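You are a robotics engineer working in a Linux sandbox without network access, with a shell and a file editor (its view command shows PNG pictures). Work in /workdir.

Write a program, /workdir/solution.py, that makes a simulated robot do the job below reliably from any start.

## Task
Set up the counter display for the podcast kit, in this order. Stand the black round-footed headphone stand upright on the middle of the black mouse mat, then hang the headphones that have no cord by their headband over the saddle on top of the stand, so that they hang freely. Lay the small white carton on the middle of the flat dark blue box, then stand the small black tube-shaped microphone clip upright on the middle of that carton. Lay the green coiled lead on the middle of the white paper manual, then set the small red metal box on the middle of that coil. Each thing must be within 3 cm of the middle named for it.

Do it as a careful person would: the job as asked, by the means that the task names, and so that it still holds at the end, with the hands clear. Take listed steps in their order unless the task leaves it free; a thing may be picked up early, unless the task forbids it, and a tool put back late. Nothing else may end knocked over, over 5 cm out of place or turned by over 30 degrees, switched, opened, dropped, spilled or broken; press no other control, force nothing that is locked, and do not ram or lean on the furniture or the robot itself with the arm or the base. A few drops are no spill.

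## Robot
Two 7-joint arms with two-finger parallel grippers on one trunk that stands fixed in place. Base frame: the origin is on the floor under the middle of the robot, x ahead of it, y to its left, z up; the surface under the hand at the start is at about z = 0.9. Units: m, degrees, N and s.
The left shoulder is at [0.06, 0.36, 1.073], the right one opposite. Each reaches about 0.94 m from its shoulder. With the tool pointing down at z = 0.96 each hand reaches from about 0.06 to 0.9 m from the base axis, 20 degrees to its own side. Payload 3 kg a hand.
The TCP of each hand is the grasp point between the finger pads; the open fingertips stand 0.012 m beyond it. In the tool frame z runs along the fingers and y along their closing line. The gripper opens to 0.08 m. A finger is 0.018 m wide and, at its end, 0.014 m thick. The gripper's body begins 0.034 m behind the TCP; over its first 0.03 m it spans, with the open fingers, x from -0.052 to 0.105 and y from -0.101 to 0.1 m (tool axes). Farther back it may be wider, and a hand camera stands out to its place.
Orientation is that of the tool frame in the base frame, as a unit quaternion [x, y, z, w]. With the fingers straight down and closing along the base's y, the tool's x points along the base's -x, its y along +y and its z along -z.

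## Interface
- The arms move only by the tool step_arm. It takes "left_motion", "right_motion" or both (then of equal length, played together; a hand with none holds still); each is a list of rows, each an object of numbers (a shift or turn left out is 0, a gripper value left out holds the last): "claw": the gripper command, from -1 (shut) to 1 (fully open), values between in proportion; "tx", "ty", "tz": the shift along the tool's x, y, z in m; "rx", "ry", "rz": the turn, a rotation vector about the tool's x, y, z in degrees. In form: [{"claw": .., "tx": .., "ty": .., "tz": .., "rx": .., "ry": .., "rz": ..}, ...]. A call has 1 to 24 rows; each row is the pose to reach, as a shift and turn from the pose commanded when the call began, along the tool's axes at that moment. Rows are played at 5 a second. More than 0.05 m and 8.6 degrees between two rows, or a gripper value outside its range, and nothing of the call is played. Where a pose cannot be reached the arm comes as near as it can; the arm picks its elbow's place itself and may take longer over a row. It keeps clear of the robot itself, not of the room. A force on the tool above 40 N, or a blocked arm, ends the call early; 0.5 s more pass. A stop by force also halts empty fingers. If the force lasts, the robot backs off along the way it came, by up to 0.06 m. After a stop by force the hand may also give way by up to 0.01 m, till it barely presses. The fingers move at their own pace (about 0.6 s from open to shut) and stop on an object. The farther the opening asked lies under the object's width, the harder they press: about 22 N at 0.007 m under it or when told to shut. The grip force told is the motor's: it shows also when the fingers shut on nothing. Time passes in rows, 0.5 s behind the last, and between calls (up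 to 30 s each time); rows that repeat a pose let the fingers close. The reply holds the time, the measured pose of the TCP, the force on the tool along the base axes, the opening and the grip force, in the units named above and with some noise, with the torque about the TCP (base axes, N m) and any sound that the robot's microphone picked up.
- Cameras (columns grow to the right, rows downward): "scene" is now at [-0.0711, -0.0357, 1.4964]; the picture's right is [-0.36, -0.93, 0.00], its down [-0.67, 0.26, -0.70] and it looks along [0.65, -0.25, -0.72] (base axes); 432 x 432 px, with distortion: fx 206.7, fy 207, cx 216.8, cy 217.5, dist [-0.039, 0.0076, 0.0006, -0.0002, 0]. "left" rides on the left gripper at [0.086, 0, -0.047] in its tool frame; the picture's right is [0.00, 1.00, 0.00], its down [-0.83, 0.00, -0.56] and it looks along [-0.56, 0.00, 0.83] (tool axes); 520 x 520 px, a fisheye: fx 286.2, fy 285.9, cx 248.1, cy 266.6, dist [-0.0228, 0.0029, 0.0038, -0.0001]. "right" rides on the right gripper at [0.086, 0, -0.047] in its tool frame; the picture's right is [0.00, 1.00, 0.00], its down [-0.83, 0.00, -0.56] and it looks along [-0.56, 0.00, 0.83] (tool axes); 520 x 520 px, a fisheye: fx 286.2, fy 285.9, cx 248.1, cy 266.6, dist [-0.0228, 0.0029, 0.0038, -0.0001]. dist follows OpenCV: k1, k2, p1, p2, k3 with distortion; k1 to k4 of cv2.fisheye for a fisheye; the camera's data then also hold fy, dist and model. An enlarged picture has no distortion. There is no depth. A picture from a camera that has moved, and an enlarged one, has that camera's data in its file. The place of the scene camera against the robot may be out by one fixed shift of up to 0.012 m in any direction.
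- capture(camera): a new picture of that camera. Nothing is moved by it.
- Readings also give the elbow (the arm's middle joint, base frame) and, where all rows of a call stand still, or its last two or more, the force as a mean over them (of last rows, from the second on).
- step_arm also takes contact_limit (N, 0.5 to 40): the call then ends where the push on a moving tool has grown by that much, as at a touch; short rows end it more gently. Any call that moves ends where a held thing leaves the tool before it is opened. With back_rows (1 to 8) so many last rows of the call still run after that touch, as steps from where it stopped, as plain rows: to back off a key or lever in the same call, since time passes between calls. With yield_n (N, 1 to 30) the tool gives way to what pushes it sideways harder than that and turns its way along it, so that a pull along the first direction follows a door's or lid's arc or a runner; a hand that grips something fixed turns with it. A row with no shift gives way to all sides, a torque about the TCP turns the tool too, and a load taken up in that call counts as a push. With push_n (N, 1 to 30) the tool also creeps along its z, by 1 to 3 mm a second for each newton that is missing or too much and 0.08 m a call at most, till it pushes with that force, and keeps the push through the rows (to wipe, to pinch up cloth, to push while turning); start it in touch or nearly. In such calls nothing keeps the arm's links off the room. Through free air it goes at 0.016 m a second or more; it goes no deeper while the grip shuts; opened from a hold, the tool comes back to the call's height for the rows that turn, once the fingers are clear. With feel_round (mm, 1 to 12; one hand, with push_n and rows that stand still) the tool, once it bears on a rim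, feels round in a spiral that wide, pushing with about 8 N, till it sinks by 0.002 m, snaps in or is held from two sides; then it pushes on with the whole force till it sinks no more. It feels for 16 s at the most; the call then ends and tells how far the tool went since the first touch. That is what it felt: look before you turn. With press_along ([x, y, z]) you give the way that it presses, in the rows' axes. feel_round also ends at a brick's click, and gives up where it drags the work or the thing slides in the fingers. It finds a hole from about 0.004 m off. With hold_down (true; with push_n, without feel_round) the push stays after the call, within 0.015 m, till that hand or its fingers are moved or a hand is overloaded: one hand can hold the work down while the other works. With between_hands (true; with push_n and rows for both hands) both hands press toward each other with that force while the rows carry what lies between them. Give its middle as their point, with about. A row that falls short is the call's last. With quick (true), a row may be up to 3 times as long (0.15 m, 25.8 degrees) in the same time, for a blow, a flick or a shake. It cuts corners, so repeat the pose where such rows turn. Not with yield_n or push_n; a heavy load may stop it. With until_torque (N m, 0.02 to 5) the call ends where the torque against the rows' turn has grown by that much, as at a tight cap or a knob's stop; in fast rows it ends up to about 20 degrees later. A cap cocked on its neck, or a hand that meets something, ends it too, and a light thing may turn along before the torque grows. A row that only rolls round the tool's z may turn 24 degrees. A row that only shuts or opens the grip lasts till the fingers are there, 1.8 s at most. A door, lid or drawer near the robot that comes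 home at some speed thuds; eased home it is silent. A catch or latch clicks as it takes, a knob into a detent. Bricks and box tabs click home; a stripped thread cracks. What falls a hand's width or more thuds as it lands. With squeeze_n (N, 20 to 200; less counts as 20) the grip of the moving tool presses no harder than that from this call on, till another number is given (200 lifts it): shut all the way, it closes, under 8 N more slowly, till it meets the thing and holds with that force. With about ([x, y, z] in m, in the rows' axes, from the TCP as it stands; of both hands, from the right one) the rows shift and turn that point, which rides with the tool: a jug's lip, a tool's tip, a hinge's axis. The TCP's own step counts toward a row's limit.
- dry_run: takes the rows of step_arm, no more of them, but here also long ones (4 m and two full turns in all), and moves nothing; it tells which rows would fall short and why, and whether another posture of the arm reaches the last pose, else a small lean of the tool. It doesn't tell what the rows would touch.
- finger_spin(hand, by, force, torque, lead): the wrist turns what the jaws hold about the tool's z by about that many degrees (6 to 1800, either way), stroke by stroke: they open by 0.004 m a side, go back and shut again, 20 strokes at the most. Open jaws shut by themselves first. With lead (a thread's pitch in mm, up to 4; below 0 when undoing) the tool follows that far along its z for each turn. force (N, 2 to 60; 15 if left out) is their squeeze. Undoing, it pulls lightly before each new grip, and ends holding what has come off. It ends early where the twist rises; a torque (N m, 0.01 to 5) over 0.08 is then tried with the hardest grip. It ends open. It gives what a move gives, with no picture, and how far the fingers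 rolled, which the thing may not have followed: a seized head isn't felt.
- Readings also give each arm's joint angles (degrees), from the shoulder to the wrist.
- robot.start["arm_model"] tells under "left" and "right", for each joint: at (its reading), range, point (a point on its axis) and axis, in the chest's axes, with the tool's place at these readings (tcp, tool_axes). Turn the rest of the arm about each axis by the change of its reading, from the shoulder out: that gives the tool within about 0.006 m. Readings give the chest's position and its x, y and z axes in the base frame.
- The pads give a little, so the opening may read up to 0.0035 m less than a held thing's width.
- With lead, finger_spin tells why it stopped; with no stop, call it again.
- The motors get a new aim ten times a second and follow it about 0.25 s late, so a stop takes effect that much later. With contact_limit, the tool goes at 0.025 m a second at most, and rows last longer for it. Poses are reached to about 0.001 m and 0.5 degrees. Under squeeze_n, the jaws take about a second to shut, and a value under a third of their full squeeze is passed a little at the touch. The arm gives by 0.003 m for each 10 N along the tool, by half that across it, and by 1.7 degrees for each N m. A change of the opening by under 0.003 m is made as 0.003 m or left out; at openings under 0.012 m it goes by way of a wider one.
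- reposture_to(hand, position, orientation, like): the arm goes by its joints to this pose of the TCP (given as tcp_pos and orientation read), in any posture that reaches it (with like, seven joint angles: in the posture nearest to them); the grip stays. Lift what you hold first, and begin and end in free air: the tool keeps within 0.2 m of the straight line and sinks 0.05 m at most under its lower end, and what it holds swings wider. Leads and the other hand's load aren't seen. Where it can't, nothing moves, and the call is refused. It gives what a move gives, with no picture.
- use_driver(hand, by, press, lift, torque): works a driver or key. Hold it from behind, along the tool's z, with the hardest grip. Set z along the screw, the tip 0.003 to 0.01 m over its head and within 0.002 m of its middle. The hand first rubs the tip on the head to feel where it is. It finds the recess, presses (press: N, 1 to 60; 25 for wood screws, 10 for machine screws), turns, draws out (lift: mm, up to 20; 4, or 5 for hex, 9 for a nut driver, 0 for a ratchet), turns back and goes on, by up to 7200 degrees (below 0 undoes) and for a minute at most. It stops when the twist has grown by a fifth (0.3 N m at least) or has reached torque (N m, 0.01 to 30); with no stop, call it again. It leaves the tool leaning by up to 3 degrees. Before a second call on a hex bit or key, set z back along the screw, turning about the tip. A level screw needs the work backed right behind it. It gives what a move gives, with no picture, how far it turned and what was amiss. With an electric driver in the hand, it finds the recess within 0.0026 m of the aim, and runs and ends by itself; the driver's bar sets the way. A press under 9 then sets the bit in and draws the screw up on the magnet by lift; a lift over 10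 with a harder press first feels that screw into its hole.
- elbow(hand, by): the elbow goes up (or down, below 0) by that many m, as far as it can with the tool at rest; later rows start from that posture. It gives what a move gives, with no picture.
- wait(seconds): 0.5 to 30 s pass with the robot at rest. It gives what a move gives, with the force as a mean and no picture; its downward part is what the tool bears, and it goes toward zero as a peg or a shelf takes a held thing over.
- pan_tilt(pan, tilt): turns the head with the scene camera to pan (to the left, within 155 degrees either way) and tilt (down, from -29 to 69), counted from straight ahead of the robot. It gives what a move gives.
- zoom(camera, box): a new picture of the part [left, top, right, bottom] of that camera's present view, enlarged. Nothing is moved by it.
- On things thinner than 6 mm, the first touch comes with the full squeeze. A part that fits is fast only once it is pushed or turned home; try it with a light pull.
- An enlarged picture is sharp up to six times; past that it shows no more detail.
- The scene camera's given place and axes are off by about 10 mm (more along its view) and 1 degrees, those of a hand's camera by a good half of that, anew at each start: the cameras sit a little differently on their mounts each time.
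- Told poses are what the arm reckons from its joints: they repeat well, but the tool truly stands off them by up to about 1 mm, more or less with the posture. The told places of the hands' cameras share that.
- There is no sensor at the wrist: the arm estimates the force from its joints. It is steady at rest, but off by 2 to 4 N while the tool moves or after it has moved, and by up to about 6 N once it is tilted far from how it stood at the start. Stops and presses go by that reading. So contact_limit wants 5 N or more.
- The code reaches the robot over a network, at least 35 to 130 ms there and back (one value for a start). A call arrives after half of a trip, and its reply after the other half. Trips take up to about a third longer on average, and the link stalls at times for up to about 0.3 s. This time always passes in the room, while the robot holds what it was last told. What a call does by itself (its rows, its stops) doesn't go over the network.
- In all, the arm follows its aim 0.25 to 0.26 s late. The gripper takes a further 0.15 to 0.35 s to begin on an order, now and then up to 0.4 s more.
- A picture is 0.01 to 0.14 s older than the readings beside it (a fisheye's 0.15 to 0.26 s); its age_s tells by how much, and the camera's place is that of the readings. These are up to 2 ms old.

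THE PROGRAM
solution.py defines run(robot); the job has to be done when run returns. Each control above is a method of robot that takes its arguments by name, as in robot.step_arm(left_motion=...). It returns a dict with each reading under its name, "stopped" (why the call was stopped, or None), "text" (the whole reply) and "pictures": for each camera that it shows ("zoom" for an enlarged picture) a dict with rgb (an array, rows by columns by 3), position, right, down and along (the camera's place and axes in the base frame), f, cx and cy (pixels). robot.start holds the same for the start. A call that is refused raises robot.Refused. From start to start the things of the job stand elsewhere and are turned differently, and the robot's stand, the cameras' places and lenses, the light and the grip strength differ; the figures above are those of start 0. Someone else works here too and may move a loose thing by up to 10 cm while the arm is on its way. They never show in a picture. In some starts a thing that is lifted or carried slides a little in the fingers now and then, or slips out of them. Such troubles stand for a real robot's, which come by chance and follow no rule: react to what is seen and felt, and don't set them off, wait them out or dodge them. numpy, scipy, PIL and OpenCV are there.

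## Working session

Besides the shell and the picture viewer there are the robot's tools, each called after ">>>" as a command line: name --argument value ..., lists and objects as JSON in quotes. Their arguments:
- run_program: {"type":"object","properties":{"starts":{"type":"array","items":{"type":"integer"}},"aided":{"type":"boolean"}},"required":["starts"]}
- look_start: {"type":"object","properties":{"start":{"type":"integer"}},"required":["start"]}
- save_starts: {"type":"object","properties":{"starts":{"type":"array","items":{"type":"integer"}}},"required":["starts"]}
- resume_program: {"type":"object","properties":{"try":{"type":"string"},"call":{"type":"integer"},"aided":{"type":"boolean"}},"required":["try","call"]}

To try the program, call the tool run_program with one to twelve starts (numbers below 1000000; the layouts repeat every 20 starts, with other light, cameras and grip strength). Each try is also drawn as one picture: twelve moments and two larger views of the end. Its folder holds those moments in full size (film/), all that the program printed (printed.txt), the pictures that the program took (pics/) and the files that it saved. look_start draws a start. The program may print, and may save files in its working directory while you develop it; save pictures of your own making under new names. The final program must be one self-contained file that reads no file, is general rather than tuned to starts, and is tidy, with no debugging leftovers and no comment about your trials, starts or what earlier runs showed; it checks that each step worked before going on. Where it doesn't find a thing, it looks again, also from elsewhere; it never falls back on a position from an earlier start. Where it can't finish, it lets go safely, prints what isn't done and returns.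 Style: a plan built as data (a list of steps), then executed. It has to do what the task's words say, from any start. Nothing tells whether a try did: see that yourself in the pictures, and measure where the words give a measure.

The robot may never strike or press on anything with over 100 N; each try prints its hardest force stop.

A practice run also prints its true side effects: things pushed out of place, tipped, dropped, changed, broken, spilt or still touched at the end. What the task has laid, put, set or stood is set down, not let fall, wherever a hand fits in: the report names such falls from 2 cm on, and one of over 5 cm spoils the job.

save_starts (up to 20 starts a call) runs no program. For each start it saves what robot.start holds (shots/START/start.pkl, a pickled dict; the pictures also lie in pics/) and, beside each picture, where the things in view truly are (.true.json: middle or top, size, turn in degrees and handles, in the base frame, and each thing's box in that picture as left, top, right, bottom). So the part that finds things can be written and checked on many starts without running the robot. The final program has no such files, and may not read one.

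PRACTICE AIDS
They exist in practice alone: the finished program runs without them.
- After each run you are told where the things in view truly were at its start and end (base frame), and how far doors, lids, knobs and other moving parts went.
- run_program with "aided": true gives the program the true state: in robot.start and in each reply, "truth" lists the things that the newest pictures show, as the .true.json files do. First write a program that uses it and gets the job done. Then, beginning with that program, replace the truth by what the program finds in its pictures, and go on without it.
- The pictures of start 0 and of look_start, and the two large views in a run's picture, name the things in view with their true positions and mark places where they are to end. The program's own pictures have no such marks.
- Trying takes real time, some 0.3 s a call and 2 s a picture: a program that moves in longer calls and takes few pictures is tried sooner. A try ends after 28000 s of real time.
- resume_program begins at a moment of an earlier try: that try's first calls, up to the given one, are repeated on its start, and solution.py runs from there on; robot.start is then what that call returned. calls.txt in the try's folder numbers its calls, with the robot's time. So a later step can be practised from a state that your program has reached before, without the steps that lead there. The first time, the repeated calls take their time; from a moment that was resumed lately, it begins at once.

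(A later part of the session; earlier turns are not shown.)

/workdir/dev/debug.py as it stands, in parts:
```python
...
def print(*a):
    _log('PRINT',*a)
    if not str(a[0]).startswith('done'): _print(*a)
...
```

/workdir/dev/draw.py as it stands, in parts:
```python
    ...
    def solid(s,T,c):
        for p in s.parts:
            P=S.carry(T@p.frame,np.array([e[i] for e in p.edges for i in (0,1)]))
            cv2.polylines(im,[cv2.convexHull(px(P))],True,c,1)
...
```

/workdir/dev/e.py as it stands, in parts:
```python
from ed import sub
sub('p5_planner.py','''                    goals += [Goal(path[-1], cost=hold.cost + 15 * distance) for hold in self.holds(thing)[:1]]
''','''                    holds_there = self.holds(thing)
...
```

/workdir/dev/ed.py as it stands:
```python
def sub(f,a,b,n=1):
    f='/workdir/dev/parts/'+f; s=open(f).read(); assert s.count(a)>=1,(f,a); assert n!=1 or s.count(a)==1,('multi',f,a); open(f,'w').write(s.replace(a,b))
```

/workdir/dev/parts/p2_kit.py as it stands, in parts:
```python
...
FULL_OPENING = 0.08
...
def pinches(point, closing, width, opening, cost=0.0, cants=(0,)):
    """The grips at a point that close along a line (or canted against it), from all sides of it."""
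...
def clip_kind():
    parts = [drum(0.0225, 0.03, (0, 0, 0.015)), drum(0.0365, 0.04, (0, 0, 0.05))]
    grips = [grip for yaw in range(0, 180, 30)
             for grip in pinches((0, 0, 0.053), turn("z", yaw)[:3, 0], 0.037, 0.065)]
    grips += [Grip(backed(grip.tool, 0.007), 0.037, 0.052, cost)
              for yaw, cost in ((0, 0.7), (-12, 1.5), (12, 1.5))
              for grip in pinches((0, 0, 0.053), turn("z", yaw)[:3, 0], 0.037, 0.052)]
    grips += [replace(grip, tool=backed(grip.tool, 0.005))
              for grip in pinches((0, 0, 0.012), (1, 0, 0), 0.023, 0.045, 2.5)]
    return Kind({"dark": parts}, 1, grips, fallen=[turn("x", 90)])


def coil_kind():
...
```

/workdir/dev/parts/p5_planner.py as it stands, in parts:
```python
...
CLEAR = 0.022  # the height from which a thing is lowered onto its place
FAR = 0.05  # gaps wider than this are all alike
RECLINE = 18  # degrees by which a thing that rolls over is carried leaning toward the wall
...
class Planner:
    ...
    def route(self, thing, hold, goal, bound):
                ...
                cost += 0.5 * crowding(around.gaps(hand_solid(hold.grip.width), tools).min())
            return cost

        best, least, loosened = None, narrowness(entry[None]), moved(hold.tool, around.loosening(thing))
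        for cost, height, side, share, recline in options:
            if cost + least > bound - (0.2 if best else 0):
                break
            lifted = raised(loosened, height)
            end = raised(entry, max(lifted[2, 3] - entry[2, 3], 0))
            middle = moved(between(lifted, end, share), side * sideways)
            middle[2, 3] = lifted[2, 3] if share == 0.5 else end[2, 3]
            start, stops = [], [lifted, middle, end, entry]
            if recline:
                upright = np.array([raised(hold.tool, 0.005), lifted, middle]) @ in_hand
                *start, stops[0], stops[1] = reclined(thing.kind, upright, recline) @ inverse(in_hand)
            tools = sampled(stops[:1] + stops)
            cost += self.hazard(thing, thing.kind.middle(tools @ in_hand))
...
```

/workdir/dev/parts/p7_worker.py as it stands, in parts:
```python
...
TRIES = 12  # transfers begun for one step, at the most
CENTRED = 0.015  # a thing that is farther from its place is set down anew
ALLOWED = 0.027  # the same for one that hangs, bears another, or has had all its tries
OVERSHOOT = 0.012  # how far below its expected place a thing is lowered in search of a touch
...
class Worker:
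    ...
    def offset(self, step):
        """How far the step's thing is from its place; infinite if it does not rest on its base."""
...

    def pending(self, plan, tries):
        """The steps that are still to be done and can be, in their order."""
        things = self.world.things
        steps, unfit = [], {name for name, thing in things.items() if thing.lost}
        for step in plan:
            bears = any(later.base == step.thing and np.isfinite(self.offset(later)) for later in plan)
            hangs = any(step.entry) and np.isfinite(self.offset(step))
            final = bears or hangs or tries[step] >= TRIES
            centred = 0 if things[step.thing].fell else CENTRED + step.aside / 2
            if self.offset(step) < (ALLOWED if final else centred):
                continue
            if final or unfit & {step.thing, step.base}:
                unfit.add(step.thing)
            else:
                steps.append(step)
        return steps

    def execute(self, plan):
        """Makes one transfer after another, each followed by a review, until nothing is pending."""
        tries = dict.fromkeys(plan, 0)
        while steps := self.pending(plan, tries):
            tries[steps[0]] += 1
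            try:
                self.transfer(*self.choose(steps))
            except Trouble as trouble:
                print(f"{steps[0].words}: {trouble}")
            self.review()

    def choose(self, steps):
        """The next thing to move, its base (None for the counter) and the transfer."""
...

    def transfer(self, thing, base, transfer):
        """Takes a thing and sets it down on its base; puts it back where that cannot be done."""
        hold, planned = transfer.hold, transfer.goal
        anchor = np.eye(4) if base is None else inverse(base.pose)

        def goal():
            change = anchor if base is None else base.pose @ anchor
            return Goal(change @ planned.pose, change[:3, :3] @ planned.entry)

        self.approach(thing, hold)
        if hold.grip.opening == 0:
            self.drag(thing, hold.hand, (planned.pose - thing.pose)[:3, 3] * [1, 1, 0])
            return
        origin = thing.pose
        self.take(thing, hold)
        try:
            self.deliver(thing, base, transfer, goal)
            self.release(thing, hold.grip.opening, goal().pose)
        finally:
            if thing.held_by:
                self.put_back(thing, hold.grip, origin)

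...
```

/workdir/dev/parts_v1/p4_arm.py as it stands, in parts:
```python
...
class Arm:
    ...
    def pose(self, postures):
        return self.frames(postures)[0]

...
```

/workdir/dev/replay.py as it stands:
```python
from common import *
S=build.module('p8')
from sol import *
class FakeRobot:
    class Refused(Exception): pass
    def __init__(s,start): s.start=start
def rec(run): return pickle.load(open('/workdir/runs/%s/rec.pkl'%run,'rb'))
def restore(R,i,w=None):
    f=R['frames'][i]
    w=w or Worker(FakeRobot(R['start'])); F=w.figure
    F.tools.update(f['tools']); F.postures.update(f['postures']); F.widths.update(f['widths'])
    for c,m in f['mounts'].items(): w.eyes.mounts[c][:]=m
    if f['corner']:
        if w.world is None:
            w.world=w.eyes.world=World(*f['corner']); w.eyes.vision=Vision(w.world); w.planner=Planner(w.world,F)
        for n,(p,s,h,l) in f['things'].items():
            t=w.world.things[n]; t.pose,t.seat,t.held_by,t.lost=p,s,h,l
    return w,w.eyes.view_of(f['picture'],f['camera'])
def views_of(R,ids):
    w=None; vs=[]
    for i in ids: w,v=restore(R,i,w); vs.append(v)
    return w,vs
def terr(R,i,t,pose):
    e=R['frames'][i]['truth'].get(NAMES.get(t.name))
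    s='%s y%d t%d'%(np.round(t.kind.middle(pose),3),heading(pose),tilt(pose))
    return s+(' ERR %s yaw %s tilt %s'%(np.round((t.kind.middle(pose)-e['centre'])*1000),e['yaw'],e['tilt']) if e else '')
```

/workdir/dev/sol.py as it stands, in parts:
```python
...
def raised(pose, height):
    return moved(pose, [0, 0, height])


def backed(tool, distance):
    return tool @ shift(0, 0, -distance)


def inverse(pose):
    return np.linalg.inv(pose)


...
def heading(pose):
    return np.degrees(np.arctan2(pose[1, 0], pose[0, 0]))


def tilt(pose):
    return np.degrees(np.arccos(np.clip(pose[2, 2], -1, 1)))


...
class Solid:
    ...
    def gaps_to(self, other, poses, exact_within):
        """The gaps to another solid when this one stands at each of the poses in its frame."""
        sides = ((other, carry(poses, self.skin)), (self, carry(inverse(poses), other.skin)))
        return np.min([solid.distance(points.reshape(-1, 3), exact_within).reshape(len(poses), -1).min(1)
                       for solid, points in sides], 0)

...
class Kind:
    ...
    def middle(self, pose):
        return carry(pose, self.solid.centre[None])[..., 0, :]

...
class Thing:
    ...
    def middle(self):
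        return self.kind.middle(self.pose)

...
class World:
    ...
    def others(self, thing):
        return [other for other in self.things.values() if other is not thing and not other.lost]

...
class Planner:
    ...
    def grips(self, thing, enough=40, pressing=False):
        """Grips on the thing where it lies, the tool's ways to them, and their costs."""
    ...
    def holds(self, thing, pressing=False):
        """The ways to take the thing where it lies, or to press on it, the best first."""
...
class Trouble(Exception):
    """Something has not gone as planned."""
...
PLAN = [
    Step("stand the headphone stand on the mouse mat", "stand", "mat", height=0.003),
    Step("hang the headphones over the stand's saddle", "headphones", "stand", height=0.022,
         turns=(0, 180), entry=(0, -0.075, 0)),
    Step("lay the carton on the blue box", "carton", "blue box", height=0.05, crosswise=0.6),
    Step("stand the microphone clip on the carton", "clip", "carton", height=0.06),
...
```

View /workdir/runs/049_start103/film.png

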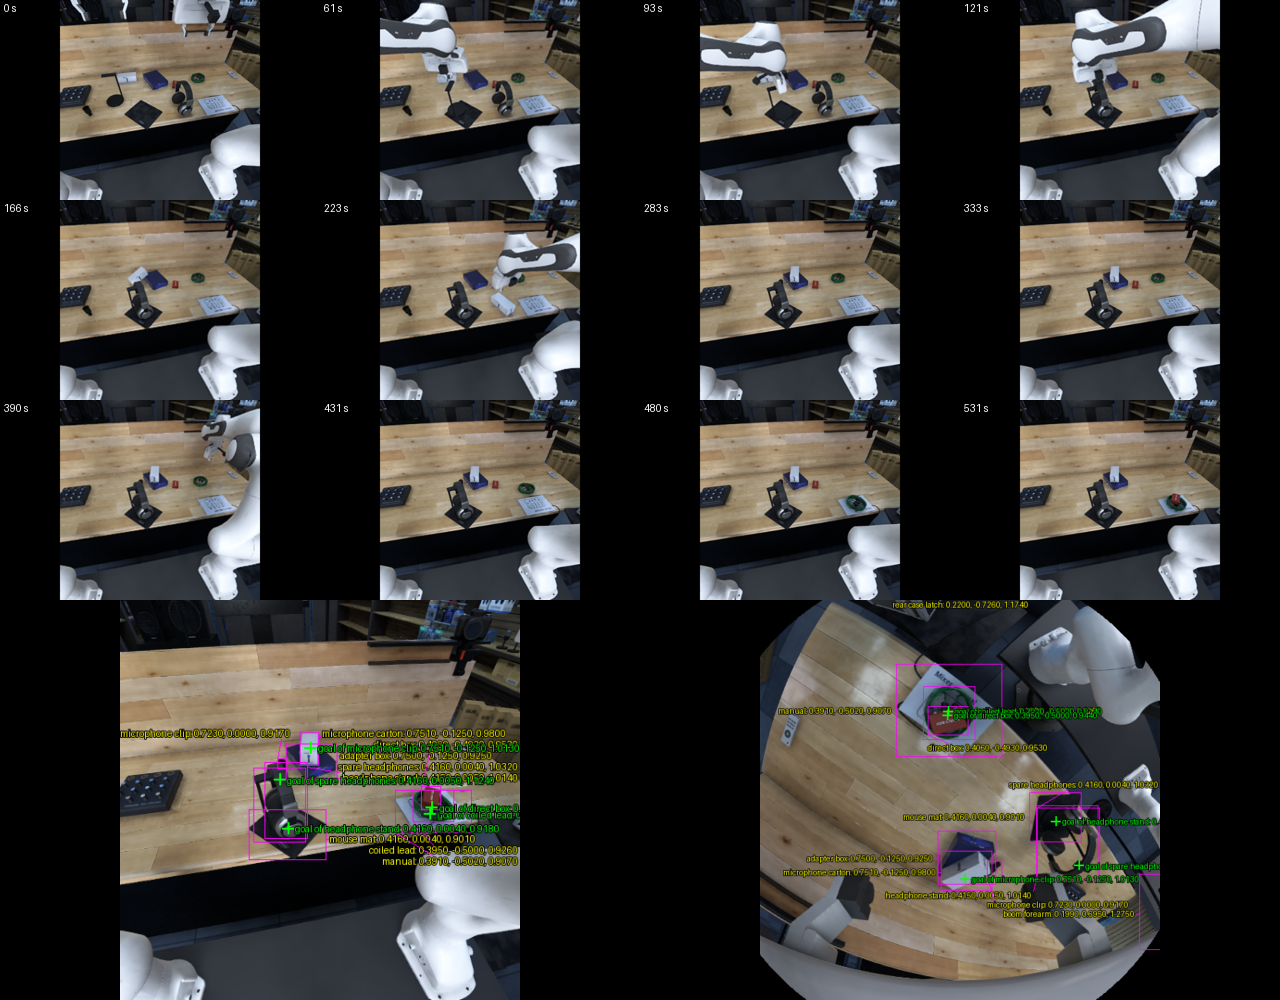

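```bash
cd /workdir/dev; cat > t_103.py <<'E'
from replay import *
R=rec('049_start103')
i=[k for k,f in enumerate(R['frames']) if f['n']>=147][0]
w,vs=views_of(R,[i-2,i-1,i]); t=w.world.things['clip']; P=w.planner
print(w.world.front,w.world.back)
for o in w.world.things.values(): print(o.name,np.round(o.middle(),3),round(heading(o.pose)),round(tilt(o.pose)))
print('axis',t.pose[:3,2])
g=P.grips(t); print('grips',len(g[0]),g[2][:5]); H=P.holds(t); print('holds',len(H),[(h.hand,round(h.cost,1)) for h in H[:3]])
for gr,way,c in list(zip(*g))[:20]: print(round(c,1),gr.width,gr.opening,np.round(way[0][:3,2],2),np.round(way[0][:3,0],2))
for o in w.world.others(t):
    d=t.kind.solid.gaps_to(o.kind.solid,(inverse(o.pose)@np.array([raised(t.pose,h) for h in (0,.01,.03,.05,.075,.1,.13)])),.1)
    if d.min()<0.1: print(o.name,d)
E
python t_103.py; cat parts/p4_arm.py
```

```text
0.3160000000000002 0.9660000000000002
blue box [ 0.751 -0.126  0.925] 109 0
red box [ 0.663 -0.286  0.912] 161 0
coil [ 0.719 -0.514  0.915] 37 0
manual [ 0.391 -0.502  0.908] 92 0
carton [ 0.749 -0.126  0.981] 79 0
mixer [0.671 0.52  0.927] 0 0
headphones [0.416 0.003 1.032] 13 0
mat [0.415 0.003 0.902] 44 0
stand [0.415 0.005 1.015] 14 0
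clip [ 0.724 -0.002  0.917] 90 88
axis [ 0.9995 -0.0057  0.0323]
grips 0 []
holds 0 []
blue box [0.0274 0.0274 0.0274 0.031  0.0442 0.0633 0.0895]
carton [0.0697 0.0662 0.0627 0.0627 0.0627 0.0627 0.07  ]
# ------------------------------------------------------------------------------------------------
# The arms
# ------------------------------------------------------------------------------------------------

HANDS = ("left", "right")
OTHER = {"left": "right", "right": "left"}
PALM = [span((-0.034, -0.102, -0.105), (0.034, 0.102, -0.034)),
        span((-0.052, -0.025, -0.11), (0.105, 0.025, -0.034))]
TRUNK = Solid([span((-0.3, -0.1, 0.5), (-0.04, 0.1, 1.62))], spacing=0.5)
ARM_RADII = np.array([0.06] * 13 + [0.045, 0.035, 0.04, 0.055, 0.055, 0.05, 0.055, 0.05, 0.048, 0.032])
HAND_BALLS = np.array([(0, y, -0.07, 0.052) for y in (-0.07, -0.025, 0.025, 0.07)]
                      + [(0.075, 0, -0.06, 0.04), (0, -0.045, -0.012, 0.03), (0, 0.045, -0.012, 0.03)])
ALL_RADII = np.r_[ARM_RADII, HAND_BALLS[:, 3]]


@functools.cache
def hand_solid(opening):
    """The gripper in its tool frame."""
    inner = opening / 2
    fingers = [span((-0.009, side * (inner + near), low), (0.009, side * (inner + far), high))
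               for side in (-1, 1) for near, far, low, high in (
                   (0, 0.014, -0.004, 0.012), (0.002, 0.019, -0.012, -0.004), (0.004, 0.025, -0.034, -0.012))]
    return Solid(fingers + PALM)


@functools.cache
def own_hand_solid(opening):
    """What a hand's camera sees of its own gripper, a little enlarged."""
    inner = opening / 2
    fingers = [span((-0.011, side * (inner - 0.003), low), (0.011, side * (inner + far), high))
               for side in (-1, 1) for far, low, high in ((0.018, -0.01, 0.014), (0.028, -0.04, -0.003))]
    return Solid(fingers + [span((-0.034, -0.105, -0.105), (0.034, 0.105, -0.03))], spacing=0.5)


class Arm:
    """Kinematics of one arm, for whole arrays of postures (joint angles in radians) at once."""

    def __init__(self, model, chest):
        self.at, self.limits = np.radians(model["at"]), np.radians(model["range"])
        self.points = carry(chest, np.array(model["point"]))
        self.axes = unit(np.array(model["axis"])) @ chest[:3, :3].T
        tool = shift(*model["tcp"])
        tool[:3, :3] = Rotation.from_matrix(np.transpose(model["tool_axes"])).as_matrix()
        self.tool = chest @ tool
        self.crosses = np.cross(self.axes[:, None], -np.eye(3))
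        self.side = np.sign(self.axes[0, 2])  # the arms are mirror images of each other

    def frames(self, postures):
        """The tool's pose, and a point on each joint's axis with that axis."""
        angles = (postures - self.at)[..., None, None]
        swings = (np.eye(3) + np.sin(angles) * self.crosses
                  + (1 - np.cos(angles)) * (self.crosses @ self.crosses))
        steps = np.zeros(swings.shape[:-2] + (4, 4))
        steps[..., :3, :3], steps[..., 3, 3] = swings, 1
        steps[..., :3, 3] = self.points - (swings @ self.points[..., None])[..., 0]
        for joint in range(1, 7):
            steps[..., joint, :, :] = steps[..., joint - 1, :, :] @ steps[..., joint, :, :]
        points = (steps[..., :3, :3] @ self.points[..., None])[..., 0] + steps[..., :3, 3]
        axes = (steps[..., :3, :3] @ self.axes[..., None])[..., 0]
        return steps[..., 6, :, :] @ self.tool, points, axes

    def pose(self, postures):
        return self.frames(postures)[0]

    def toward(self, postures, targets, rounds, damping=1e-4):
        """Postures moved toward the targets by the least joint motion, as the arm itself does it."""
        for _ in range(rounds):
            tool, points, axes = self.frames(postures)
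            error = np.concatenate([
                targets[..., :3, 3] - tool[..., :3, 3],
                rotation_vector(targets[..., :3, :3] @ np.swapaxes(tool[..., :3, :3], -1, -2))], -1)
            effect = np.concatenate([np.cross(axes, tool[..., None, :3, 3] - points), axes], -1)
            normal = np.swapaxes(effect, -1, -2) @ effect + damping * np.eye(6)
            step = (effect @ np.linalg.solve(normal, error[..., None]))[..., 0]
            step /= np.maximum(np.abs(step).max(-1, keepdims=True) / 0.5, 1)
            postures = np.clip(postures + step, *self.limits.T)
        return postures

    def balls(self, postures):
        """Centres of balls that cover the arm (ARM_RADII) and then the open hand (ALL_RADII)."""
        tool, points, axes = self.frames(postures)
        shoulder, upper, elbow, wrist, flange = (points[..., i, :] for i in (1, 2, 3, 5, 6))
        fore = wrist - axes[..., 4, :] * (axes[..., 4, :] * (wrist - elbow)).sum(-1, keepdims=True)
        knuckle = flange - 0.107 * tool[..., :3, 2]
        sideways, down = axes[..., 5, :] * self.side, tool[..., :3, 2]
        centres = [shoulder + axes[..., 1, :] * offset for offset in (-0.06, 0.06)]
        centres += [shoulder + (upper - shoulder) * share for share in (0, 0.22, 0.42, 0.6, 0.8)]
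        centres += [elbow + axes[..., 3, :] * offset for offset in (-0.055, 0, 0.055)]
        centres += [fore + (wrist - fore) * share + sideways * offset for share, offset in (
            (0.1, 0), (0.25, 0), (0.4, 0), (0.55, 0.05), (0.7, 0.075), (0.85, 0.08), (1, 0.08), (1, 0.01))]
        centres += [(wrist + knuckle) / 2, knuckle, knuckle + 0.04 * down, flange - 0.025 * down,
                    flange - 0.025 * down - 0.06 * self.side * tool[..., :3, 1]]
        return np.concatenate([np.stack(centres, -2), carry(tool, HAND_BALLS[:, :3])], -2)

    def postures_for(self, targets, swivels=(0, -30, 30, -60, 60)):
        """For each target pose, one posture for each swivel of the elbow; not all of them reach it."""
        targets = np.repeat(targets[:, None], len(swivels), 1)
        way = targets[..., :3, 3] - 0.2 * targets[..., :3, 2] - self.points[0]
        reach = np.hypot(way[..., 0], way[..., 1])
        seeds = np.zeros(targets.shape[:2] + (7,))
        seeds[..., 0] = self.side * np.arctan2(way[..., 1], way[..., 0]) + np.radians(swivels)
        seeds[..., 2] = -0.8 * np.radians(swivels)
        seeds[..., 1] = np.radians(np.interp(reach, [0.25, 0.75], [-25, 45]))
        seeds[..., 3] = np.radians(np.interp(reach, [0.25, 0.75], [145, 55]))
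        seeds[..., 5] = np.pi - seeds[..., 1] - seeds[..., 3]
        tool, _, axes = self.frames(seeds)
        roll = np.arctan2((np.cross(tool[..., :3, 1], targets[..., :3, 1]) * axes[..., 6, :]).sum(-1),
                          (tool[..., :3, 1] * targets[..., :3, 1]).sum(-1))
        middle = self.limits[6].mean()
        seeds[..., 6] = (roll - middle + np.pi) % (2 * np.pi) - np.pi + middle
        return self.toward(self.toward(seeds, targets, 4, 0.01), targets, 6)

    def strain(self, postures, targets):
        """A cost for awkward postures; infinite where they miss their targets."""
        distance, angle = gap(self.pose(postures), targets)
        degrees, (low, high) = np.degrees(postures), np.degrees(self.limits).T
        slack = np.minimum(degrees - low, high - degrees).min(-1)
        cost = (2 * ramp(slack, 20, 0) ** 2 + 1.5 * ramp(degrees[..., 3], 48, 28) ** 2
                + 0.3 * (degrees[..., 2] / 60) ** 2 + 0.2 * (degrees[..., 4] / 60) ** 2)
        missed = (distance > 0.002) | (angle > 1) | (slack < 4) | (degrees[..., 3] < 30)
        return np.where(missed, np.inf, cost)


class Figure:
    """The robot's shape as it stands, from its latest readings."""

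    def __init__(self, start):
        chest = shift(*start["chest position"])
        chest[:3, :3] = np.transpose(start["chest axes"])
        self.arms = {hand: Arm(start["arm_model"][hand], chest) for hand in HANDS}
        self.tools, self.postures, self.widths = {}, {}, {}
        self.read(start)

    def read(self, reply):
        for hand in HANDS:
            if hand + "_tcp_pos" in reply:
                tool = shift(*reply[hand + "_tcp_pos"])
                tool[:3, :3] = Rotation.from_quat(reply[hand + "_orientation"]).as_matrix()
                self.tools[hand], self.widths[hand] = tool, reply[hand + "_width"]
                self.postures[hand] = np.radians(reply[hand + "_joint angles"])

    def hand(self, hand):
        return hand_solid(round(self.widths[hand], 3))

    def covers(self, view):
        """Which of a view's rays meet the robot."""
        rays = view.rays
        covered = np.zeros(len(rays), bool)
        for hand, arm in self.arms.items():
            offsets = arm.balls(self.postures[hand])[:len(ARM_RADII)] - view.position
            distances = length(offsets)
            near_edge = np.sqrt(np.maximum(distances ** 2 - (ARM_RADII + 0.008) ** 2, 0))
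            covered |= (rays @ offsets.T > near_edge).any(1)
            solid = self.hand(hand)
            if view.camera == hand:
                solid = own_hand_solid(round(self.widths[hand], 3))
            covered |= np.isfinite(solid.depth(self.tools[hand], view.position, rays))
        return covered
```

```bash
cd /workdir/dev; cat > e6.py <<'E'
from ed import sub
sub('p2_kit.py','''              for grip in pinches((0, 0, 0.012), (1, 0, 0), 0.023, 0.045, 2.5)]
''','''              for grip in pinches((0, 0, 0.012), (1, 0, 0), 0.023, 0.045, 2.5)]
    grips += [replace(grip, tool=backed(grip.tool, 0.005), for_righting=True)
              for grip in pinches((0, 0, 0.035), (0, 0, 1), 0.07, FULL_OPENING, 2.5)]
''')
sub('p5_planner.py','''FAR = 0.05''','''SAG = 0.012  # a thing arrives this much higher still, as it may have slid down in the fingers
FAR = 0.05''')
sub('p5_planner.py','''max(lifted[2, 3] - entry[2, 3], 0))''','''max(lifted[2, 3] - entry[2, 3], SAG))''')
sub('p7_worker.py','''ALLOWED = 0.027  # the same for one that hangs, bears another, or has had all its tries''','''ALLOWED = 0.027  # the same for one that bears another; also what counts as done''')
sub('p7_worker.py','''    def pending(self, plan, tries):
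        """The steps that are still to be done and can be, in their order."""
        things = self.world.things
        steps, unfit = [], {name for name, thing in things.items() if thing.lost}
        for step in plan:
            bears = any(later.base == step.thing and np.isfinite(self.offset(later)) for later in plan)
            hangs = any(step.entry) and np.isfinite(self.offset(step))
            final = bears or hangs or tries[step] >= TRIES
            centred = 0 if things[step.thing].fell else CENTRED + step.aside / 2
            if self.offset(step) < (ALLOWED if final else centred):
                continue
''','''    def loads(self, step, plan):
        """The later steps whose things already rest on this step's thing."""
        return [later for later in plan if later.base == step.thing and np.isfinite(self.offset(later))]

    def pending(self, plan, tries):
        """The steps that are still to be done and can be, in their order."""
        things = self.world.things
        steps, unfit = [], {name for name, thing in things.items() if thing.lost}
        for step in plan:
            loads = self.loads(step, plan)
            hung = any(any(part.entry) and np.isfinite(self.offset(part)) for part in [step, *loads])
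            final = hung or tries[step] >= TRIES
            centred = 0 if things[step.thing].fell else CENTRED + step.aside / 2
            if self.offset(step) < (ALLOWED if final or loads else centred):
                continue
''')
sub('p7_worker.py','''                self.transfer(*self.choose(steps))
''','''                loads = self.loads(steps[0], plan)
                self.transfer(*(self.unloading(loads[0]) if loads else self.choose(steps)))
''')
sub('p7_worker.py','''    def transfer(self, thing, base, transfer):
''','''    def unloading(self, step):
        """The same for undoing a step, so that its base can be set down anew."""
        thing, base = self.world.things[step.thing], self.world.things[step.base]
        removal = self.planner.removal(thing, base)
        if removal is None:
            raise Trouble(f"no way to take the {thing.name} off the {base.name}")
        return thing, None, removal

    def transfer(self, thing, base, transfer):
''')
E
python e6.py; cat >> t_103.py <<'E'
t0=time.process_time(); T=w.choose(PLAN[3:4]); print(T[1] and T[1].name,T[2].hold.hand,T[2].hold.grip.width,T[2].cost,time.process_time()-t0,[np.round(r[:3,3],3) for r in [T[2].hold.tool]+T[2].route], tilt(T[2].goal.pose))
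E
python t_103.py | tail -30; cat mk.py; sed -n 1,60p t_plan.py
```

```text
0.3160000000000002 0.9660000000000002
blue box [ 0.751 -0.126  0.925] 109 0
red box [ 0.663 -0.286  0.912] 161 0
coil [ 0.719 -0.514  0.915] 37 0
manual [ 0.391 -0.502  0.908] 92 0
carton [ 0.749 -0.126  0.981] 79 0
mixer [0.671 0.52  0.927] 0 0
headphones [0.416 0.003 1.032] 13 0
mat [0.415 0.003 0.902] 44 0
stand [0.415 0.005 1.015] 14 0
clip [ 0.724 -0.002  0.917] 90 88
axis [ 0.9995 -0.0057  0.0323]
grips 4 [5.1059 3.3816 5.5718 3.8728]
holds 21 [('left', np.float64(3.4)), ('left', np.float64(3.4)), ('left', np.float64(3.4))]
5.1 0.07 0.08 [ 0.03 -0.02 -1.  ] [ 0.01  1.   -0.02]
3.4 0.07 0.08 [ 0.03 -0.28 -0.96] [ 0.01  0.96 -0.28]
5.6 0.07 0.08 [ 0.02 -0.52 -0.85] [-0.02 -0.85  0.52]
3.9 0.07 0.08 [ 0.02 -0.72 -0.69] [-0.03 -0.69  0.72]
blue box [0.0274 0.0274 0.0274 0.031  0.0442 0.0633 0.0895]
carton [0.0697 0.0662 0.0627 0.0627 0.0627 0.0627 0.07  ]
None left 0.07 6.135294852108214 13.655017447 [array([ 0.724, -0.001,  0.922]), array([ 0.724, -0.001,  0.952]), array([0.65 , 0.065, 0.957]), array([0.427, 0.262, 0.957]), array([0.427, 0.262, 0.945])] 90.0
import sys,build
s=build.source()
if 'final' not in sys.argv:
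    s+=open('/workdir/dev/debug.py').read()
    for a in sys.argv[1:]: s+=a+'\n'
compile(s,'solution.py','exec'); open('/workdir/solution.py','w').write(s); print(len(s.split('\n')),'lines')
from common import *
S=build.module('p8')
from sol import *
CORNER={0:(.272,-1.072),1:(.272,-.972),2:(.222,-1.022),3:(.322,-.972),4:(.172,-.972),5:(.222,-1.022),6:(.272,-.972),7:(.222,-1.022),8:(.322,-.972),9:(.222,-1.022),10:(.322,-1.072),11:(.272,-.972),12:(.272,-.972),13:(.222,-.972),14:(.272,-1.072),15:(.272,-.972),16:(.272,-.972),17:(.322,-1.022),18:(.272,-.972),19:(.272,-1.172)}
MIX=[1.37,1.56,1.42,1.48,1.49,1.35,1.39,1.35,1.36,1.47,1.57,1.42,1.47,1.53,1.55,1.53,1.37,1.56,1.4,1.4]
def world_of(i):
    W=World(*CORNER[i%20]); t=truth(i)
    for n in NAMES: W.things[n].pose=true_pose(S,t,n)
    for th in W.things.values(): th.lost=False
    W.things['mixer'].pose=shift(W.front+.355,W.right+MIX[i%20],.9)
    return W

def desc(T): return 'y%d '%(1000*T.hold.grip.tool[1,3])+'%s %.1f/%.1f l%d h%d'%(T.hold.hand[0],T.hold.cost,T.cost,180-tilt(T.hold.tool),100*(T.route[-4][2,3]-T.hold.tool[2,3])+.5)+('R' if len(T.route)>4 else '')
def simulate(W,F):
    P=Planner(W,F); line=''; ok=True
    for k,st in enumerate(PLAN):
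        th,ba=W.things[st.thing],W.things[st.base]; t0=time.time(); line+=' | '+st.thing[:4]
        for _ in range(2):
            e=P.early_move(PLAN[k:]) if k<3 else None
            if not e: break
            line+=' EARLY %s %s'%(e[0].name,desc(e[1])); e[0].pose=e[1].goal.pose
        t1=time.time()
        goals=P.goals(st,PLAN[k+1:]); T=P.transfer(th,ba,goals); c=T.cost-goals[0].cost if T else np.inf
        if c>EASY:
            R=P.staging(st)
            if R and R.cost+(1 if tilt(R.goal.pose)<45 else 3)<c:
                line+=' RELAY(%.1f) %s'%(c,desc(R)); th.pose=R.goal.pose
                goals=P.goals(st,PLAN[k+1:]); T=P.transfer(th,ba,goals)
        if T is None: line+=' NONE!!'; th.pose=goals[0].pose; ok=False
        else: line+=' '+desc(T); th.pose=T.goal.pose
        line+=' %.0f+%.0fs'%(t1-t0,time.time()-t1)
    return ok,line
if __name__=='__main__':
  for i in [int(a) for a in sys.argv[1:]] or range(20):
    print(i,simulate(world_of(i),Figure(load(i)))[1],flush=True)
```

```bash
cd /workdir/dev; grep -n "capture" ../runs/049_start103/log.txt | awk '/#14[5-8]\]/'; grep -n "capture" ../runs/049_start112/log.txt | awk '/#20[0-2]\]/'; sed -n 143,150p ../runs/049_start103/calls.txt | cut -c1-150;  sed -n 198,205p ../runs/049_start112/calls.txt | cut -c1-150
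```

```text
217:[282.3 #145] capture left frame 59
218:[282.3 #146] capture right frame 60
219:[282.3 #147] capture scene frame 61
222:[282.3 #148] capture left frame 62
308:[371.9 #200] capture left frame 82
309:[371.9 #201] capture right frame 83
310:[371.9 #202] capture scene frame 84
143 293.3 s capture
144 293.4 s capture
145 302.2 s capture
146 302.4 s capture
147 302.4 s capture
148 309.1 s capture
149 309.2 s capture
150 309.3 s capture
198 368.2 s step_arm
199 371.9 s reposture_to
200 372.0 s capture
201 372.2 s capture
202 372.4 s capture
203 376.6 s reposture_to
204 376.8 s capture
205 378.4 s step_arm
```

```bash
cd /workdir/dev; python mk.py "_RESUME=('049_start103',61)" "_ONLY=['stand','headphones','carton','clip']"
```

```text
2348 lines
```

>>> resume_program --try "049_start103" --call 147 --aided true

```text
start 103: the program ran to its end; ended at 660 s after 157 calls; force stops 0; side effects: none; picture: runs/050_start103/film.png
truly, at the start (base frame, m): headphone stand middle [0.569, 0.198, 1.011], turned -178.0 degrees; mouse mat middle [0.416, 0.004, 0.901], turned 44.0 degrees; spare headphones middle [0.416, -0.251, 1.004], turned 7.0 degrees; headphone stand saddle top [0.569, 0.198, 1.121], turned -178.0 degrees; microphone carton middle [0.817, 0.113, 0.93], turned 0.0 degrees; adapter box middle [0.75, -0.125, 0.925], turned 109.0 degrees; microphone clip middle [0.467, 0.35, 0.935], turned 45.0 degrees; coiled lead middle [0.72, -0.514, 0.915], turned 36.0 degrees; manual middle [0.391, -0.501, 0.907], turned 91.0 degrees; direct box middle [0.664, -0.286, 0.912], turned -18.0 degrees
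truly, at the end (base frame, m): headphone stand middle [0.415, 0.005, 1.014], turned 14.0 degrees; mouse mat middle [0.416, 0.004, 0.901], turned 44.0 degrees; spare headphones middle [0.416, 0.004, 1.032], turned 14.0 degrees; headphone stand saddle top [0.416, 0.005, 1.124], turned 14.0 degrees; microphone carton middle [0.751, -0.125, 0.98], turned 79.0 degrees; adapter box middle [0.75, -0.125, 0.925], turned 109.0 degrees; microphone clip middle [0.736, -0.125, 1.045], turned -155.0 degrees; coiled lead middle [0.72, -0.514, 0.915], turned 36.0 degrees; manual middle [0.391, -0.501, 0.907], turned 91.0 degrees; direct box middle [0.664, -0.286, 0.912], turned -18.0 degrees; rear case latch middle [0.22, -0.726, 1.174], turned to -0.0 degrees (shut 0.0, open 80.0); boom forearm middle [0.199, 0.695, 1.275], turned to -0.0 degrees (shut -40.0, open 60.0)
truly, parts that move: case lid turns from 0 (shut) to 88 (open) degrees: 0 at the start, 0 to 0 on the way, 0 at the end; channel four level knob turns from 0 (shut) to 270 (open) degrees: 110 at the start, 110 to 110 on the way, 110 at the end; channel four bass knob turns from 0 (shut) to 270 (open) degrees: 70 at the start, 70 to 70 on the way, 70 at the end; channel four treble knob turns from 0 (shut) to 270 (open) degrees: 135 at the start, 135 to 135 on the way, 135 at the end; channel three level knob turns from 0 (shut) to 270 (open) degrees: 160 at the start, 160 to 160 on the way, 160 at the end; channel three bass knob turns from 0 (shut) to 270 (open) degrees: 110 at the start, 110 to 110 on the way, 110 at the end; channel four input slides from 0 (shut) to 0 (open) mm: -0 at the start, -0 to -0 on the way, -0 at the end; channel three input slides from 0 (shut) to 0 (open) mm: -0 at the start, -0 to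 -0 on the way, -0 at the end
stand the microphone clip on the carton: the fingers did not close on the clip as they should
stand the microphone clip on the carton: the fingers did not close on the clip as they should
stand the microphone clip on the carton: the fingers did not close on the clip as they should
stand the microphone clip on the carton: the fingers did not close on the clip as they should
stand the microphone clip on the carton: the fingers did not close on the clip as they should
stand the microphone clip on the carton: clip not where it was
stand the microphone clip on the carton: the fingers did not close on the clip as they should
stand the microphone clip on the carton: clip not where it was
stand the microphone clip on the carton: the fingers did not close on the clip as they should
```

```bash
cd /workdir; grep -v "capture" runs/050_start103/log.txt | cut -c1-200 | head -120
```

```text
[303.6 #1] wait r [ 0.38 -0.5   1.42] w 0.0 g 29.2 F [-1.9, 3.4, -0.5] 
[303.6 #4] REVIEWED 1 2 2 inf 0.9s
[303.6 #4] CHOOSE clip -> counter left cost 3.4/7.1 lean 16 h 17 21.6s
[328.8 #5] reposture_to l dq 2 [0.723 0.015 1.045] w 0.0798 g 0.0 F [-0.1, -2.3, 0.8] 
[328.8 #6]   follow clip  q 0.85 n 54 moved 2 mm 2 at [ 0.723 -0.001  0.917] y88 t88 ERR 0 -1 0 a0 (tilt 87)
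[330.4 #7] step_arm l rows 4 [0.722 0.016 0.974] w 0.0798 g 0.1 F [0.8, 1.1, 0.6] 
[330.4 #8]   follow clip  q 0.81 n 52 moved 0 mm 0 at [ 0.723 -0.001  0.917] y88 t88 ERR 0 -1 0 a0 (tilt 87)
[331.6 #9] step_arm l rows 2 [0.721 0.012 0.963] w 0.0798 g 0.0 F [-0.4, -0.5, 0.4] 
[333.9 #10] step_arm l rows 9 guard [ 0.724 -0.     0.922] w 0.0798 g 0.1 F [-0.8, -0.2, 0.7] 
[333.9 #11]   follow clip  q 0.57 n 37 moved 0 mm 0 at [ 0.723 -0.001  0.917] y88 t88 ERR 0 -1 0 a0 (tilt 87)
[336.0 #12] step_arm l rows 2 [ 0.723 -0.     0.922] w 0.0554 g 36.0 F [-0.4, 0.6, 0.3] 
[337.3 #13] step_arm l rows 2 [ 0.723 -0.     0.922] w 0.08 g 0.1 F [-0.2, 0.5, 0.5] 
[339.5 #14] step_arm l rows 8 [0.722 0.016 1.045] w 0.08 g 0.1 F [0.8, -1.3, -1.7] 
[339.5 #14] PRINT stand the microphone clip on the carton: the fingers did not close on the clip as they should
[342.0 #15] reposture_to l dq 0 [0.38 0.32 1.42] w 0.08 g 0.1 F [0.7, 1.6, -0.4] 
[342.0 #18]   seek clip 0.25 q 0.92 n 99 at [ 0.734 -0.016  0.916] y82 t87 ERR -1 0 -1 a0 (tilt 87) 1.2s
[342.0 #18]   LOCATE clip  q 0.92 v 3 at [ 0.733 -0.016  0.917] y82 t88 ERR -2 0 0 a0 (tilt 87) 1.2s
[342.0 #18] REVIEWED 0 1 3 inf 2.2s
[342.0 #18] CHOOSE clip -> counter left cost 7.4/10.4 lean 16 h 7 16.6s
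[363.6 #19] reposture_to l dq 3 [7.340e-01 1.000e-03 1.045e+00] w 0.08 g 0.1 F [0.9, 1.6, 0.7] 
[363.6 #20]   follow clip  q 0.86 n 54 moved 0 mm 0 at [ 0.734 -0.016  0.917] y82 t88 ERR -1 0 0 a0 (tilt 87)
[365.1 #21] step_arm l rows 4 [0.735 0.001 0.974] w 0.08 g 0.1 F [1.4, -1.2, -0.4] 
[365.1 #22]   follow clip  q 0.72 n 52 moved 0 mm 0 at [ 0.734 -0.016  0.917] y82 t88 ERR -1 0 0 a0 (tilt 87)
[366.2 #23] step_arm l rows 2 [ 0.734 -0.003  0.963] w 0.08 g 0.1 F [2.8, 0.2, -1.4] 
[368.6 #24] step_arm l rows 9 guard [ 0.735 -0.015  0.921] w 0.08 g 0.0 F [0.6, 1.6, 0.3] 
[368.6 #25]   follow clip  q 0.60 n 35 moved 0 mm 0 at [ 0.734 -0.016  0.917] y82 t88 ERR -1 0 0 a0 (tilt 87)
[370.7 #26] step_arm l rows 2 [ 0.735 -0.014  0.921] w 0.0586 g 37.8 F [0.5, 1.9, 0.5] 
[372.0 #27] step_arm l rows 2 [ 0.735 -0.015  0.921] w 0.08 g 0.1 F [0.7, 2.1, 0.2] 
[374.2 #28] step_arm l rows 8 [7.340e-01 1.000e-03 1.044e+00] w 0.08 g 0.0 F [-0.4, 1.4, -0.8] 
[374.2 #28] PRINT stand the microphone clip on the carton: the fingers did not close on the clip as they should
[377.0 #29] reposture_to l dq 0 [0.38 0.32 1.42] w 0.08 g 0.1 F [0.3, 0.2, -1.3] 
[377.0 #32]   seek clip 0.25 q 0.94 n 98 at [ 0.742 -0.002  0.916] y88 t84 ERR -1 -2 -1 a0 (tilt 87) 1.0s
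[377.0 #32]   LOCATE clip  q 0.92 v 3 at [ 0.743 -0.004  0.917] y87 t88 ERR 0 -4 0 a0 (tilt 87) 1.0s
[377.0 #32] REVIEWED 1 1 4 inf 1.8s
[377.0 #32] CHOOSE clip -> counter left cost 4.4/7.4 lean 46 h 5 13.8s
[396.1 #33] reposture_to l dq 2 [0.742 0.042 1.028] w 0.08 g 0.2 F [-0.3, 1.0, 1.2] 
[396.1 #34]   follow clip  q 0.91 n 51 moved 3 mm 0 at [0.744 0.001 0.917] y87 t88 ERR 1 1 0 a0 (tilt 87)
[397.7 #35] step_arm l rows 4 [0.744 0.045 0.958] w 0.08 g 0.0 F [0.0, -0.3, -0.6] 
[397.7 #36]   follow clip  q 0.89 n 52 moved 0 mm 0 at [0.744 0.001 0.917] y87 t88 ERR 1 1 0 a0 (tilt 87)
[398.8 #37] step_arm l rows 2 [0.744 0.035 0.95 ] w 0.08 g 0.1 F [-0.8, 0.6, -1.6] 
[401.1 #38] step_arm l rows 9 guard [0.744 0.005 0.921] w 0.08 g 0.0 F [-0.2, 2.4, 0.2] 
[401.1 #39]   follow clip  q 0.88 n 37 moved 1 mm 1 at [0.743 0.001 0.917] y87 t88 ERR 0 1 0 a0 (tilt 87)
[403.2 #40] step_arm l rows 2 [0.744 0.004 0.921] w 0.0548 g 37.8 F [-0.3, 0.8, 0.0] 
[404.5 #41] step_arm l rows 2 [0.744 0.004 0.921] w 0.0798 g 0.1 F [-0.4, 0.8, 0.0] 
[406.8 #42] step_arm l rows 8 [0.745 0.044 1.028] w 0.0798 g 0.1 F [1.2, 1.8, -1.1] 
[406.8 #42] PRINT stand the microphone clip on the carton: the fingers did not close on the clip as they should
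[410.1 #43] reposture_to l dq 0 [0.38 0.32 1.42] w 0.0798 g 0.1 F [0.9, -0.6, 0.2] 
[410.1 #46]   seek clip 0.25 q 0.91 n 96 at [ 0.771 -0.008  0.918] y101 t88 ERR -1 0 1 a0 (tilt 87) 0.8s
[410.1 #46]   LOCATE clip  q 0.91 v 3 at [ 0.771 -0.008  0.917] y101 t88 ERR -1 0 0 a0 (tilt 87) 0.9s
[410.1 #46] REVIEWED 1 1 3 inf 1.6s
[410.1 #46] CHOOSE clip -> counter left cost 4.8/9.5 lean 16 h 13 13.5s
[428.3 #47] reposture_to l dq 1 [0.766 0.007 1.044] w 0.0798 g 0.0 F [-0.4, 0.8, -0.3] 
[428.3 #48]   follow clip  q 0.80 n 54 moved 1 mm 0 at [ 0.772 -0.009  0.917] y101 t88 ERR 0 -1 0 a0 (tilt 87)
[429.9 #49] step_arm l rows 4 [0.768 0.008 0.974] w 0.0798 g 0.0 F [-1.5, 0.3, -0.6] 
[429.9 #50]   follow clip  q 0.70 n 52 moved 1 mm 2 at [ 0.773 -0.008  0.918] y103 t88 ERR 1 0 1 a0 (tilt 87)
[431.0 #51] step_arm l rows 2 [0.768 0.004 0.964] w 0.0798 g 0.1 F [-1.9, -1.0, -0.6] 
[433.4 #52] step_arm l rows 9 guard [ 0.772 -0.006  0.923] w 0.0798 g 0.0 F [-0.5, 1.5, 0.8] 
[433.4 #53]   follow clip  q 0.66 n 36 moved 3 mm 6 at [ 0.771 -0.007  0.917] y108 t88 ERR -1 1 0 a0 (tilt 87)
[435.4 #54] step_arm l rows 2 [ 0.772 -0.006  0.922] w 0.0554 g 37.3 F [-0.5, 1.1, 1.0] 
[436.7 #55] step_arm l rows 2 [ 0.772 -0.006  0.922] w 0.0795 g 0.1 F [-0.3, 1.0, 0.9] 
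[438.9 #56] step_arm l rows 8 [0.767 0.008 1.044] w 0.0795 g 0.0 F [-0.8, 1.5, 0.2] 
[438.9 #56] PRINT stand the microphone clip on the carton: the fingers did not close on the clip as they should
[441.6 #57] reposture_to l dq 1 [0.38  0.32  1.419] w 0.0795 g 0.1 F [-0.1, 0.1, 0.1] 
[441.6 #60]   seek clip 0.25 q 0.91 n 93 at [ 0.789 -0.014  0.918] y103 t92 ERR -3 0 1 a0 (tilt 87) 0.5s
[441.6 #60]   LOCATE clip  q 0.91 v 3 at [ 0.789 -0.015  0.917] y104 t88 ERR -3 -1 0 a0 (tilt 87) 0.6s
[441.6 #60]   follow clip LOST q 0.90 n 93 moved 1 mm 1 at [ 0.79  -0.015  0.917] y105 t88 ERR -2 -1 0 a0 (tilt 87)
[441.6 #60]   seek clip 0.25 q 0.91 n 94 at [ 0.789 -0.014  0.918] y103 t92 ERR -3 0 1 a0 (tilt 87) 0.5s
[441.6 #60]   LOCATE clip  q 0.91 v 3 at [ 0.79  -0.015  0.917] y105 t88 ERR -2 -1 0 a0 (tilt 87) 0.6s
[441.6 #60] REVIEWED 1 1 3 inf 1.7s
[441.6 #60] CHOOSE clip -> counter left cost 6.1/11.0 lean 16 h 13 13.4s
[459.7 #61] reposture_to l dq 1 [ 0.784 -0.     1.044] w 0.0795 g 0.0 F [-1.0, 1.0, 0.3] 
[459.7 #62]   follow clip  q 0.81 n 54 moved 3 mm 1 at [ 0.793 -0.016  0.917] y104 t88 ERR 1 -2 0 a0 (tilt 87)
[461.2 #63] step_arm l rows 4 [0.787 0.    0.975] w 0.0795 g 0.0 F [-0.4, 2.0, 0.0] 
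[461.2 #64]   follow clip  q 0.72 n 52 moved 3 mm 1 at [ 0.793 -0.014  0.918] y103 t88 ERR 1 0 1 a0 (tilt 87)
[462.3 #65] step_arm l rows 2 [ 0.789 -0.001  0.963] w 0.0795 g 0.1 F [-0.9, -1.2, -0.9] 
[464.7 #66] step_arm l rows 9 guard [ 0.792 -0.014  0.922] w 0.0795 g 0.1 F [-0.7, -0.4, 0.2] 
[464.7 #67]   follow clip  q 0.50 n 37 moved 0 mm 0 at [ 0.793 -0.014  0.918] y103 t88 ERR 1 0 1 a0 (tilt 87)
[466.7 #68] step_arm l rows 2 [ 0.792 -0.014  0.922] w 0.0554 g 37.7 F [0.3, -0.4, -0.2] 
[468.1 #69] step_arm l rows 2 [ 0.792 -0.014  0.922] w 0.0795 g 0.1 F [0.4, -0.4, -0.1] 
[470.3 #70] step_arm l rows 8 [7.860e-01 1.000e-03 1.045e+00] w 0.0795 g 0.1 F [-0.7, 0.5, 0.4] 
[470.3 #70] PRINT stand the microphone clip on the carton: the fingers did not close on the clip as they should
[473.4 #71] reposture_to l dq 1 [0.38 0.32 1.42] w 0.0795 g 0.1 F [0.9, 0.9, 0.2] 
[473.4 #74]   seek clip 0.25 q 0.95 n 107 at [0.804 0.021 0.922] y-75 t88 ERR 5 5 5 a0 (tilt 87) 0.8s
[473.4 #74]   LOCATE clip  q 0.95 v 3 at [0.804 0.021 0.922] y-75 t88 ERR 5 5 5 a0 (tilt 87) 0.9s
[473.4 #74] REVIEWED 1 1 3 inf 1.8s
[473.4 #74] CHOOSE clip -> carton left cost 5.8/7.6 lean 16 h 7 8.9s
[486.8 #75] reposture_to l dq 0 [0.768 0.021 1.051] w 0.0795 g 0.0 F [-2.4, 1.7, -0.4] 
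[486.8 #76]   follow clip LOST q 0.65 n 49 moved 0 mm 0 at [0.803 0.02  0.922] y-75 t88 ERR 4 4 5 a0 (tilt 87)
[486.8 #76] PRINT stand the microphone clip on the carton: clip not where it was
[489.6 #77] reposture_to l dq 0 [0.38 0.32 1.42] w 0.0795 g 0.1 F [-0.4, 0.9, -1.3] 
[489.6 #80]   seek clip 0.25 q 0.95 n 100 at [0.8   0.015 0.914] y110 t88 ERR 1 -1 -3 a0 (tilt 87) 0.4s
[489.6 #80]   LOCATE clip  q 0.94 v 3 at [0.801 0.02  0.922] y-76 t88 ERR 2 4 5 a0 (tilt 87) 0.5s
[489.6 #80] REVIEWED 1 1 2 inf 1.3s
[489.6 #80] CHOOSE clip -> carton left cost 5.9/7.7 lean 16 h 7 19.3s
[513.0 #81] reposture_to l dq 0 [0.766 0.021 1.051] w 0.0795 g 0.0 F [0.2, 0.2, 0.2] 
[513.0 #82]   follow clip  q 0.59 n 49 moved 0 mm 0 at [0.8   0.02  0.922] y-76 t88 ERR 1 4 5 a0 (tilt 87)
[514.7 #83] step_arm l rows 4 [0.767 0.022 0.982] w 0.0516 g 0.1 F [-1.9, 1.0, -1.1] 
[514.7 #84]   follow clip  q 0.67 n 44 moved 3 mm 3 at [0.8   0.019 0.922] y-78 t88 ERR 1 3 5 a0 (tilt 87)
[515.8 #85] step_arm l rows 2 [0.769 0.021 0.97 ] w 0.0516 g 0.0 F [-0.7, 0.6, -1.1] 
[518.2 #86] step_arm l rows 9 guard [0.78  0.016 0.93 ] w 0.0516 g 0.1 F [-0.2, 1.7, -1.1] 
[518.2 #87]   follow clip  q 0.78 n 35 moved 0 mm 0 at [0.8   0.019 0.922] y-78 t88 ERR 1 3 5 a0 (tilt 87)
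[520.0 #88] step_arm l rows 2 [0.78  0.016 0.93 ] w 0.02 g 37.8 F [-0.2, 1.5, -1.1] 
[521.4 #89] step_arm l rows 2 [0.78  0.016 0.93 ] w 0.0519 g 0.1 F [-1.2, 1.6, -0.8] 
[523.5 #90] step_arm l rows 8 [0.766 0.022 1.052] w 0.0519 g 0.1 F [-0.4, 0.3, -0.8] 
[523.5 #90] PRINT stand the microphone clip on the carton: the fingers did not close on the clip as they should
[526.1 #91] reposture_to l dq 1 [0.38 0.32 1.42] w 0.0519 g 0.1 F [1.0, 0.5, 0.8] 
[526.1 #94]   seek clip 0.25 q 0.95 n 99 at [0.798 0.027 0.914] y105 t86 ERR 0 -1 -3 a0 (tilt 87) 0.5s
[526.1 #94]   LOCATE clip  q 0.94 v 3 at [0.798 0.028 0.922] y-80 t88 ERR 0 0 5 a0 (tilt 87) 0.6s
[526.1 #94] REVIEWED 1 1 2 inf 1.5s
[526.1 #94] CHOOSE clip -> carton left cost 2.6/5.0 lean 16 h 5 14.3s
[545.5 #95] reposture_to l dq 0 [0.765 0.034 1.052] w 0.0519 g 0.0 F [-2.0, -0.3, 0.0] 
[545.5 #96]   follow clip  q 0.54 n 52 moved 0 mm 0 at [0.799 0.03  0.922] y-80 t88 ERR 1 2 5 a0 (tilt 87)
[547.1 #97] step_arm l rows 4 [0.765 0.034 0.982] w 0.0519 g 0.0 F [0.2, -0.2, -0.1] 
[547.1 #98]   follow clip LOST q 0.51 n 52 moved 0 mm 0 at [0.799 0.03  0.922] y-80 t88 ERR 1 2 5 a0 (tilt 87)
[548.6 #99] step_arm l rows 4 [0.765 0.034 1.052] w 0.0519 g 0.1 F [-1.7, 1.4, -0.9] 
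[548.6 #99] PRINT stand the microphone clip on the carton: clip not where it was
[552.0 #100] reposture_to l dq 1 [0.38 0.32 1.42] w 0.0519 g 0.1 F [0.8, 0.4, -0.8] 
[552.0 #103]   seek clip 0.25 q 0.95 n 102 at [0.796 0.027 0.918] y104 t88 ERR -2 -1 1 a0 (tilt 87) 0.4s
[552.0 #103]   LOCATE clip  q 0.95 v 3 at [0.801 0.03  0.922] y-79 t88 ERR 3 2 5 a0 (tilt 87) 0.5s
[552.0 #103] REVIEWED 1 2 2 inf 1.4s
```

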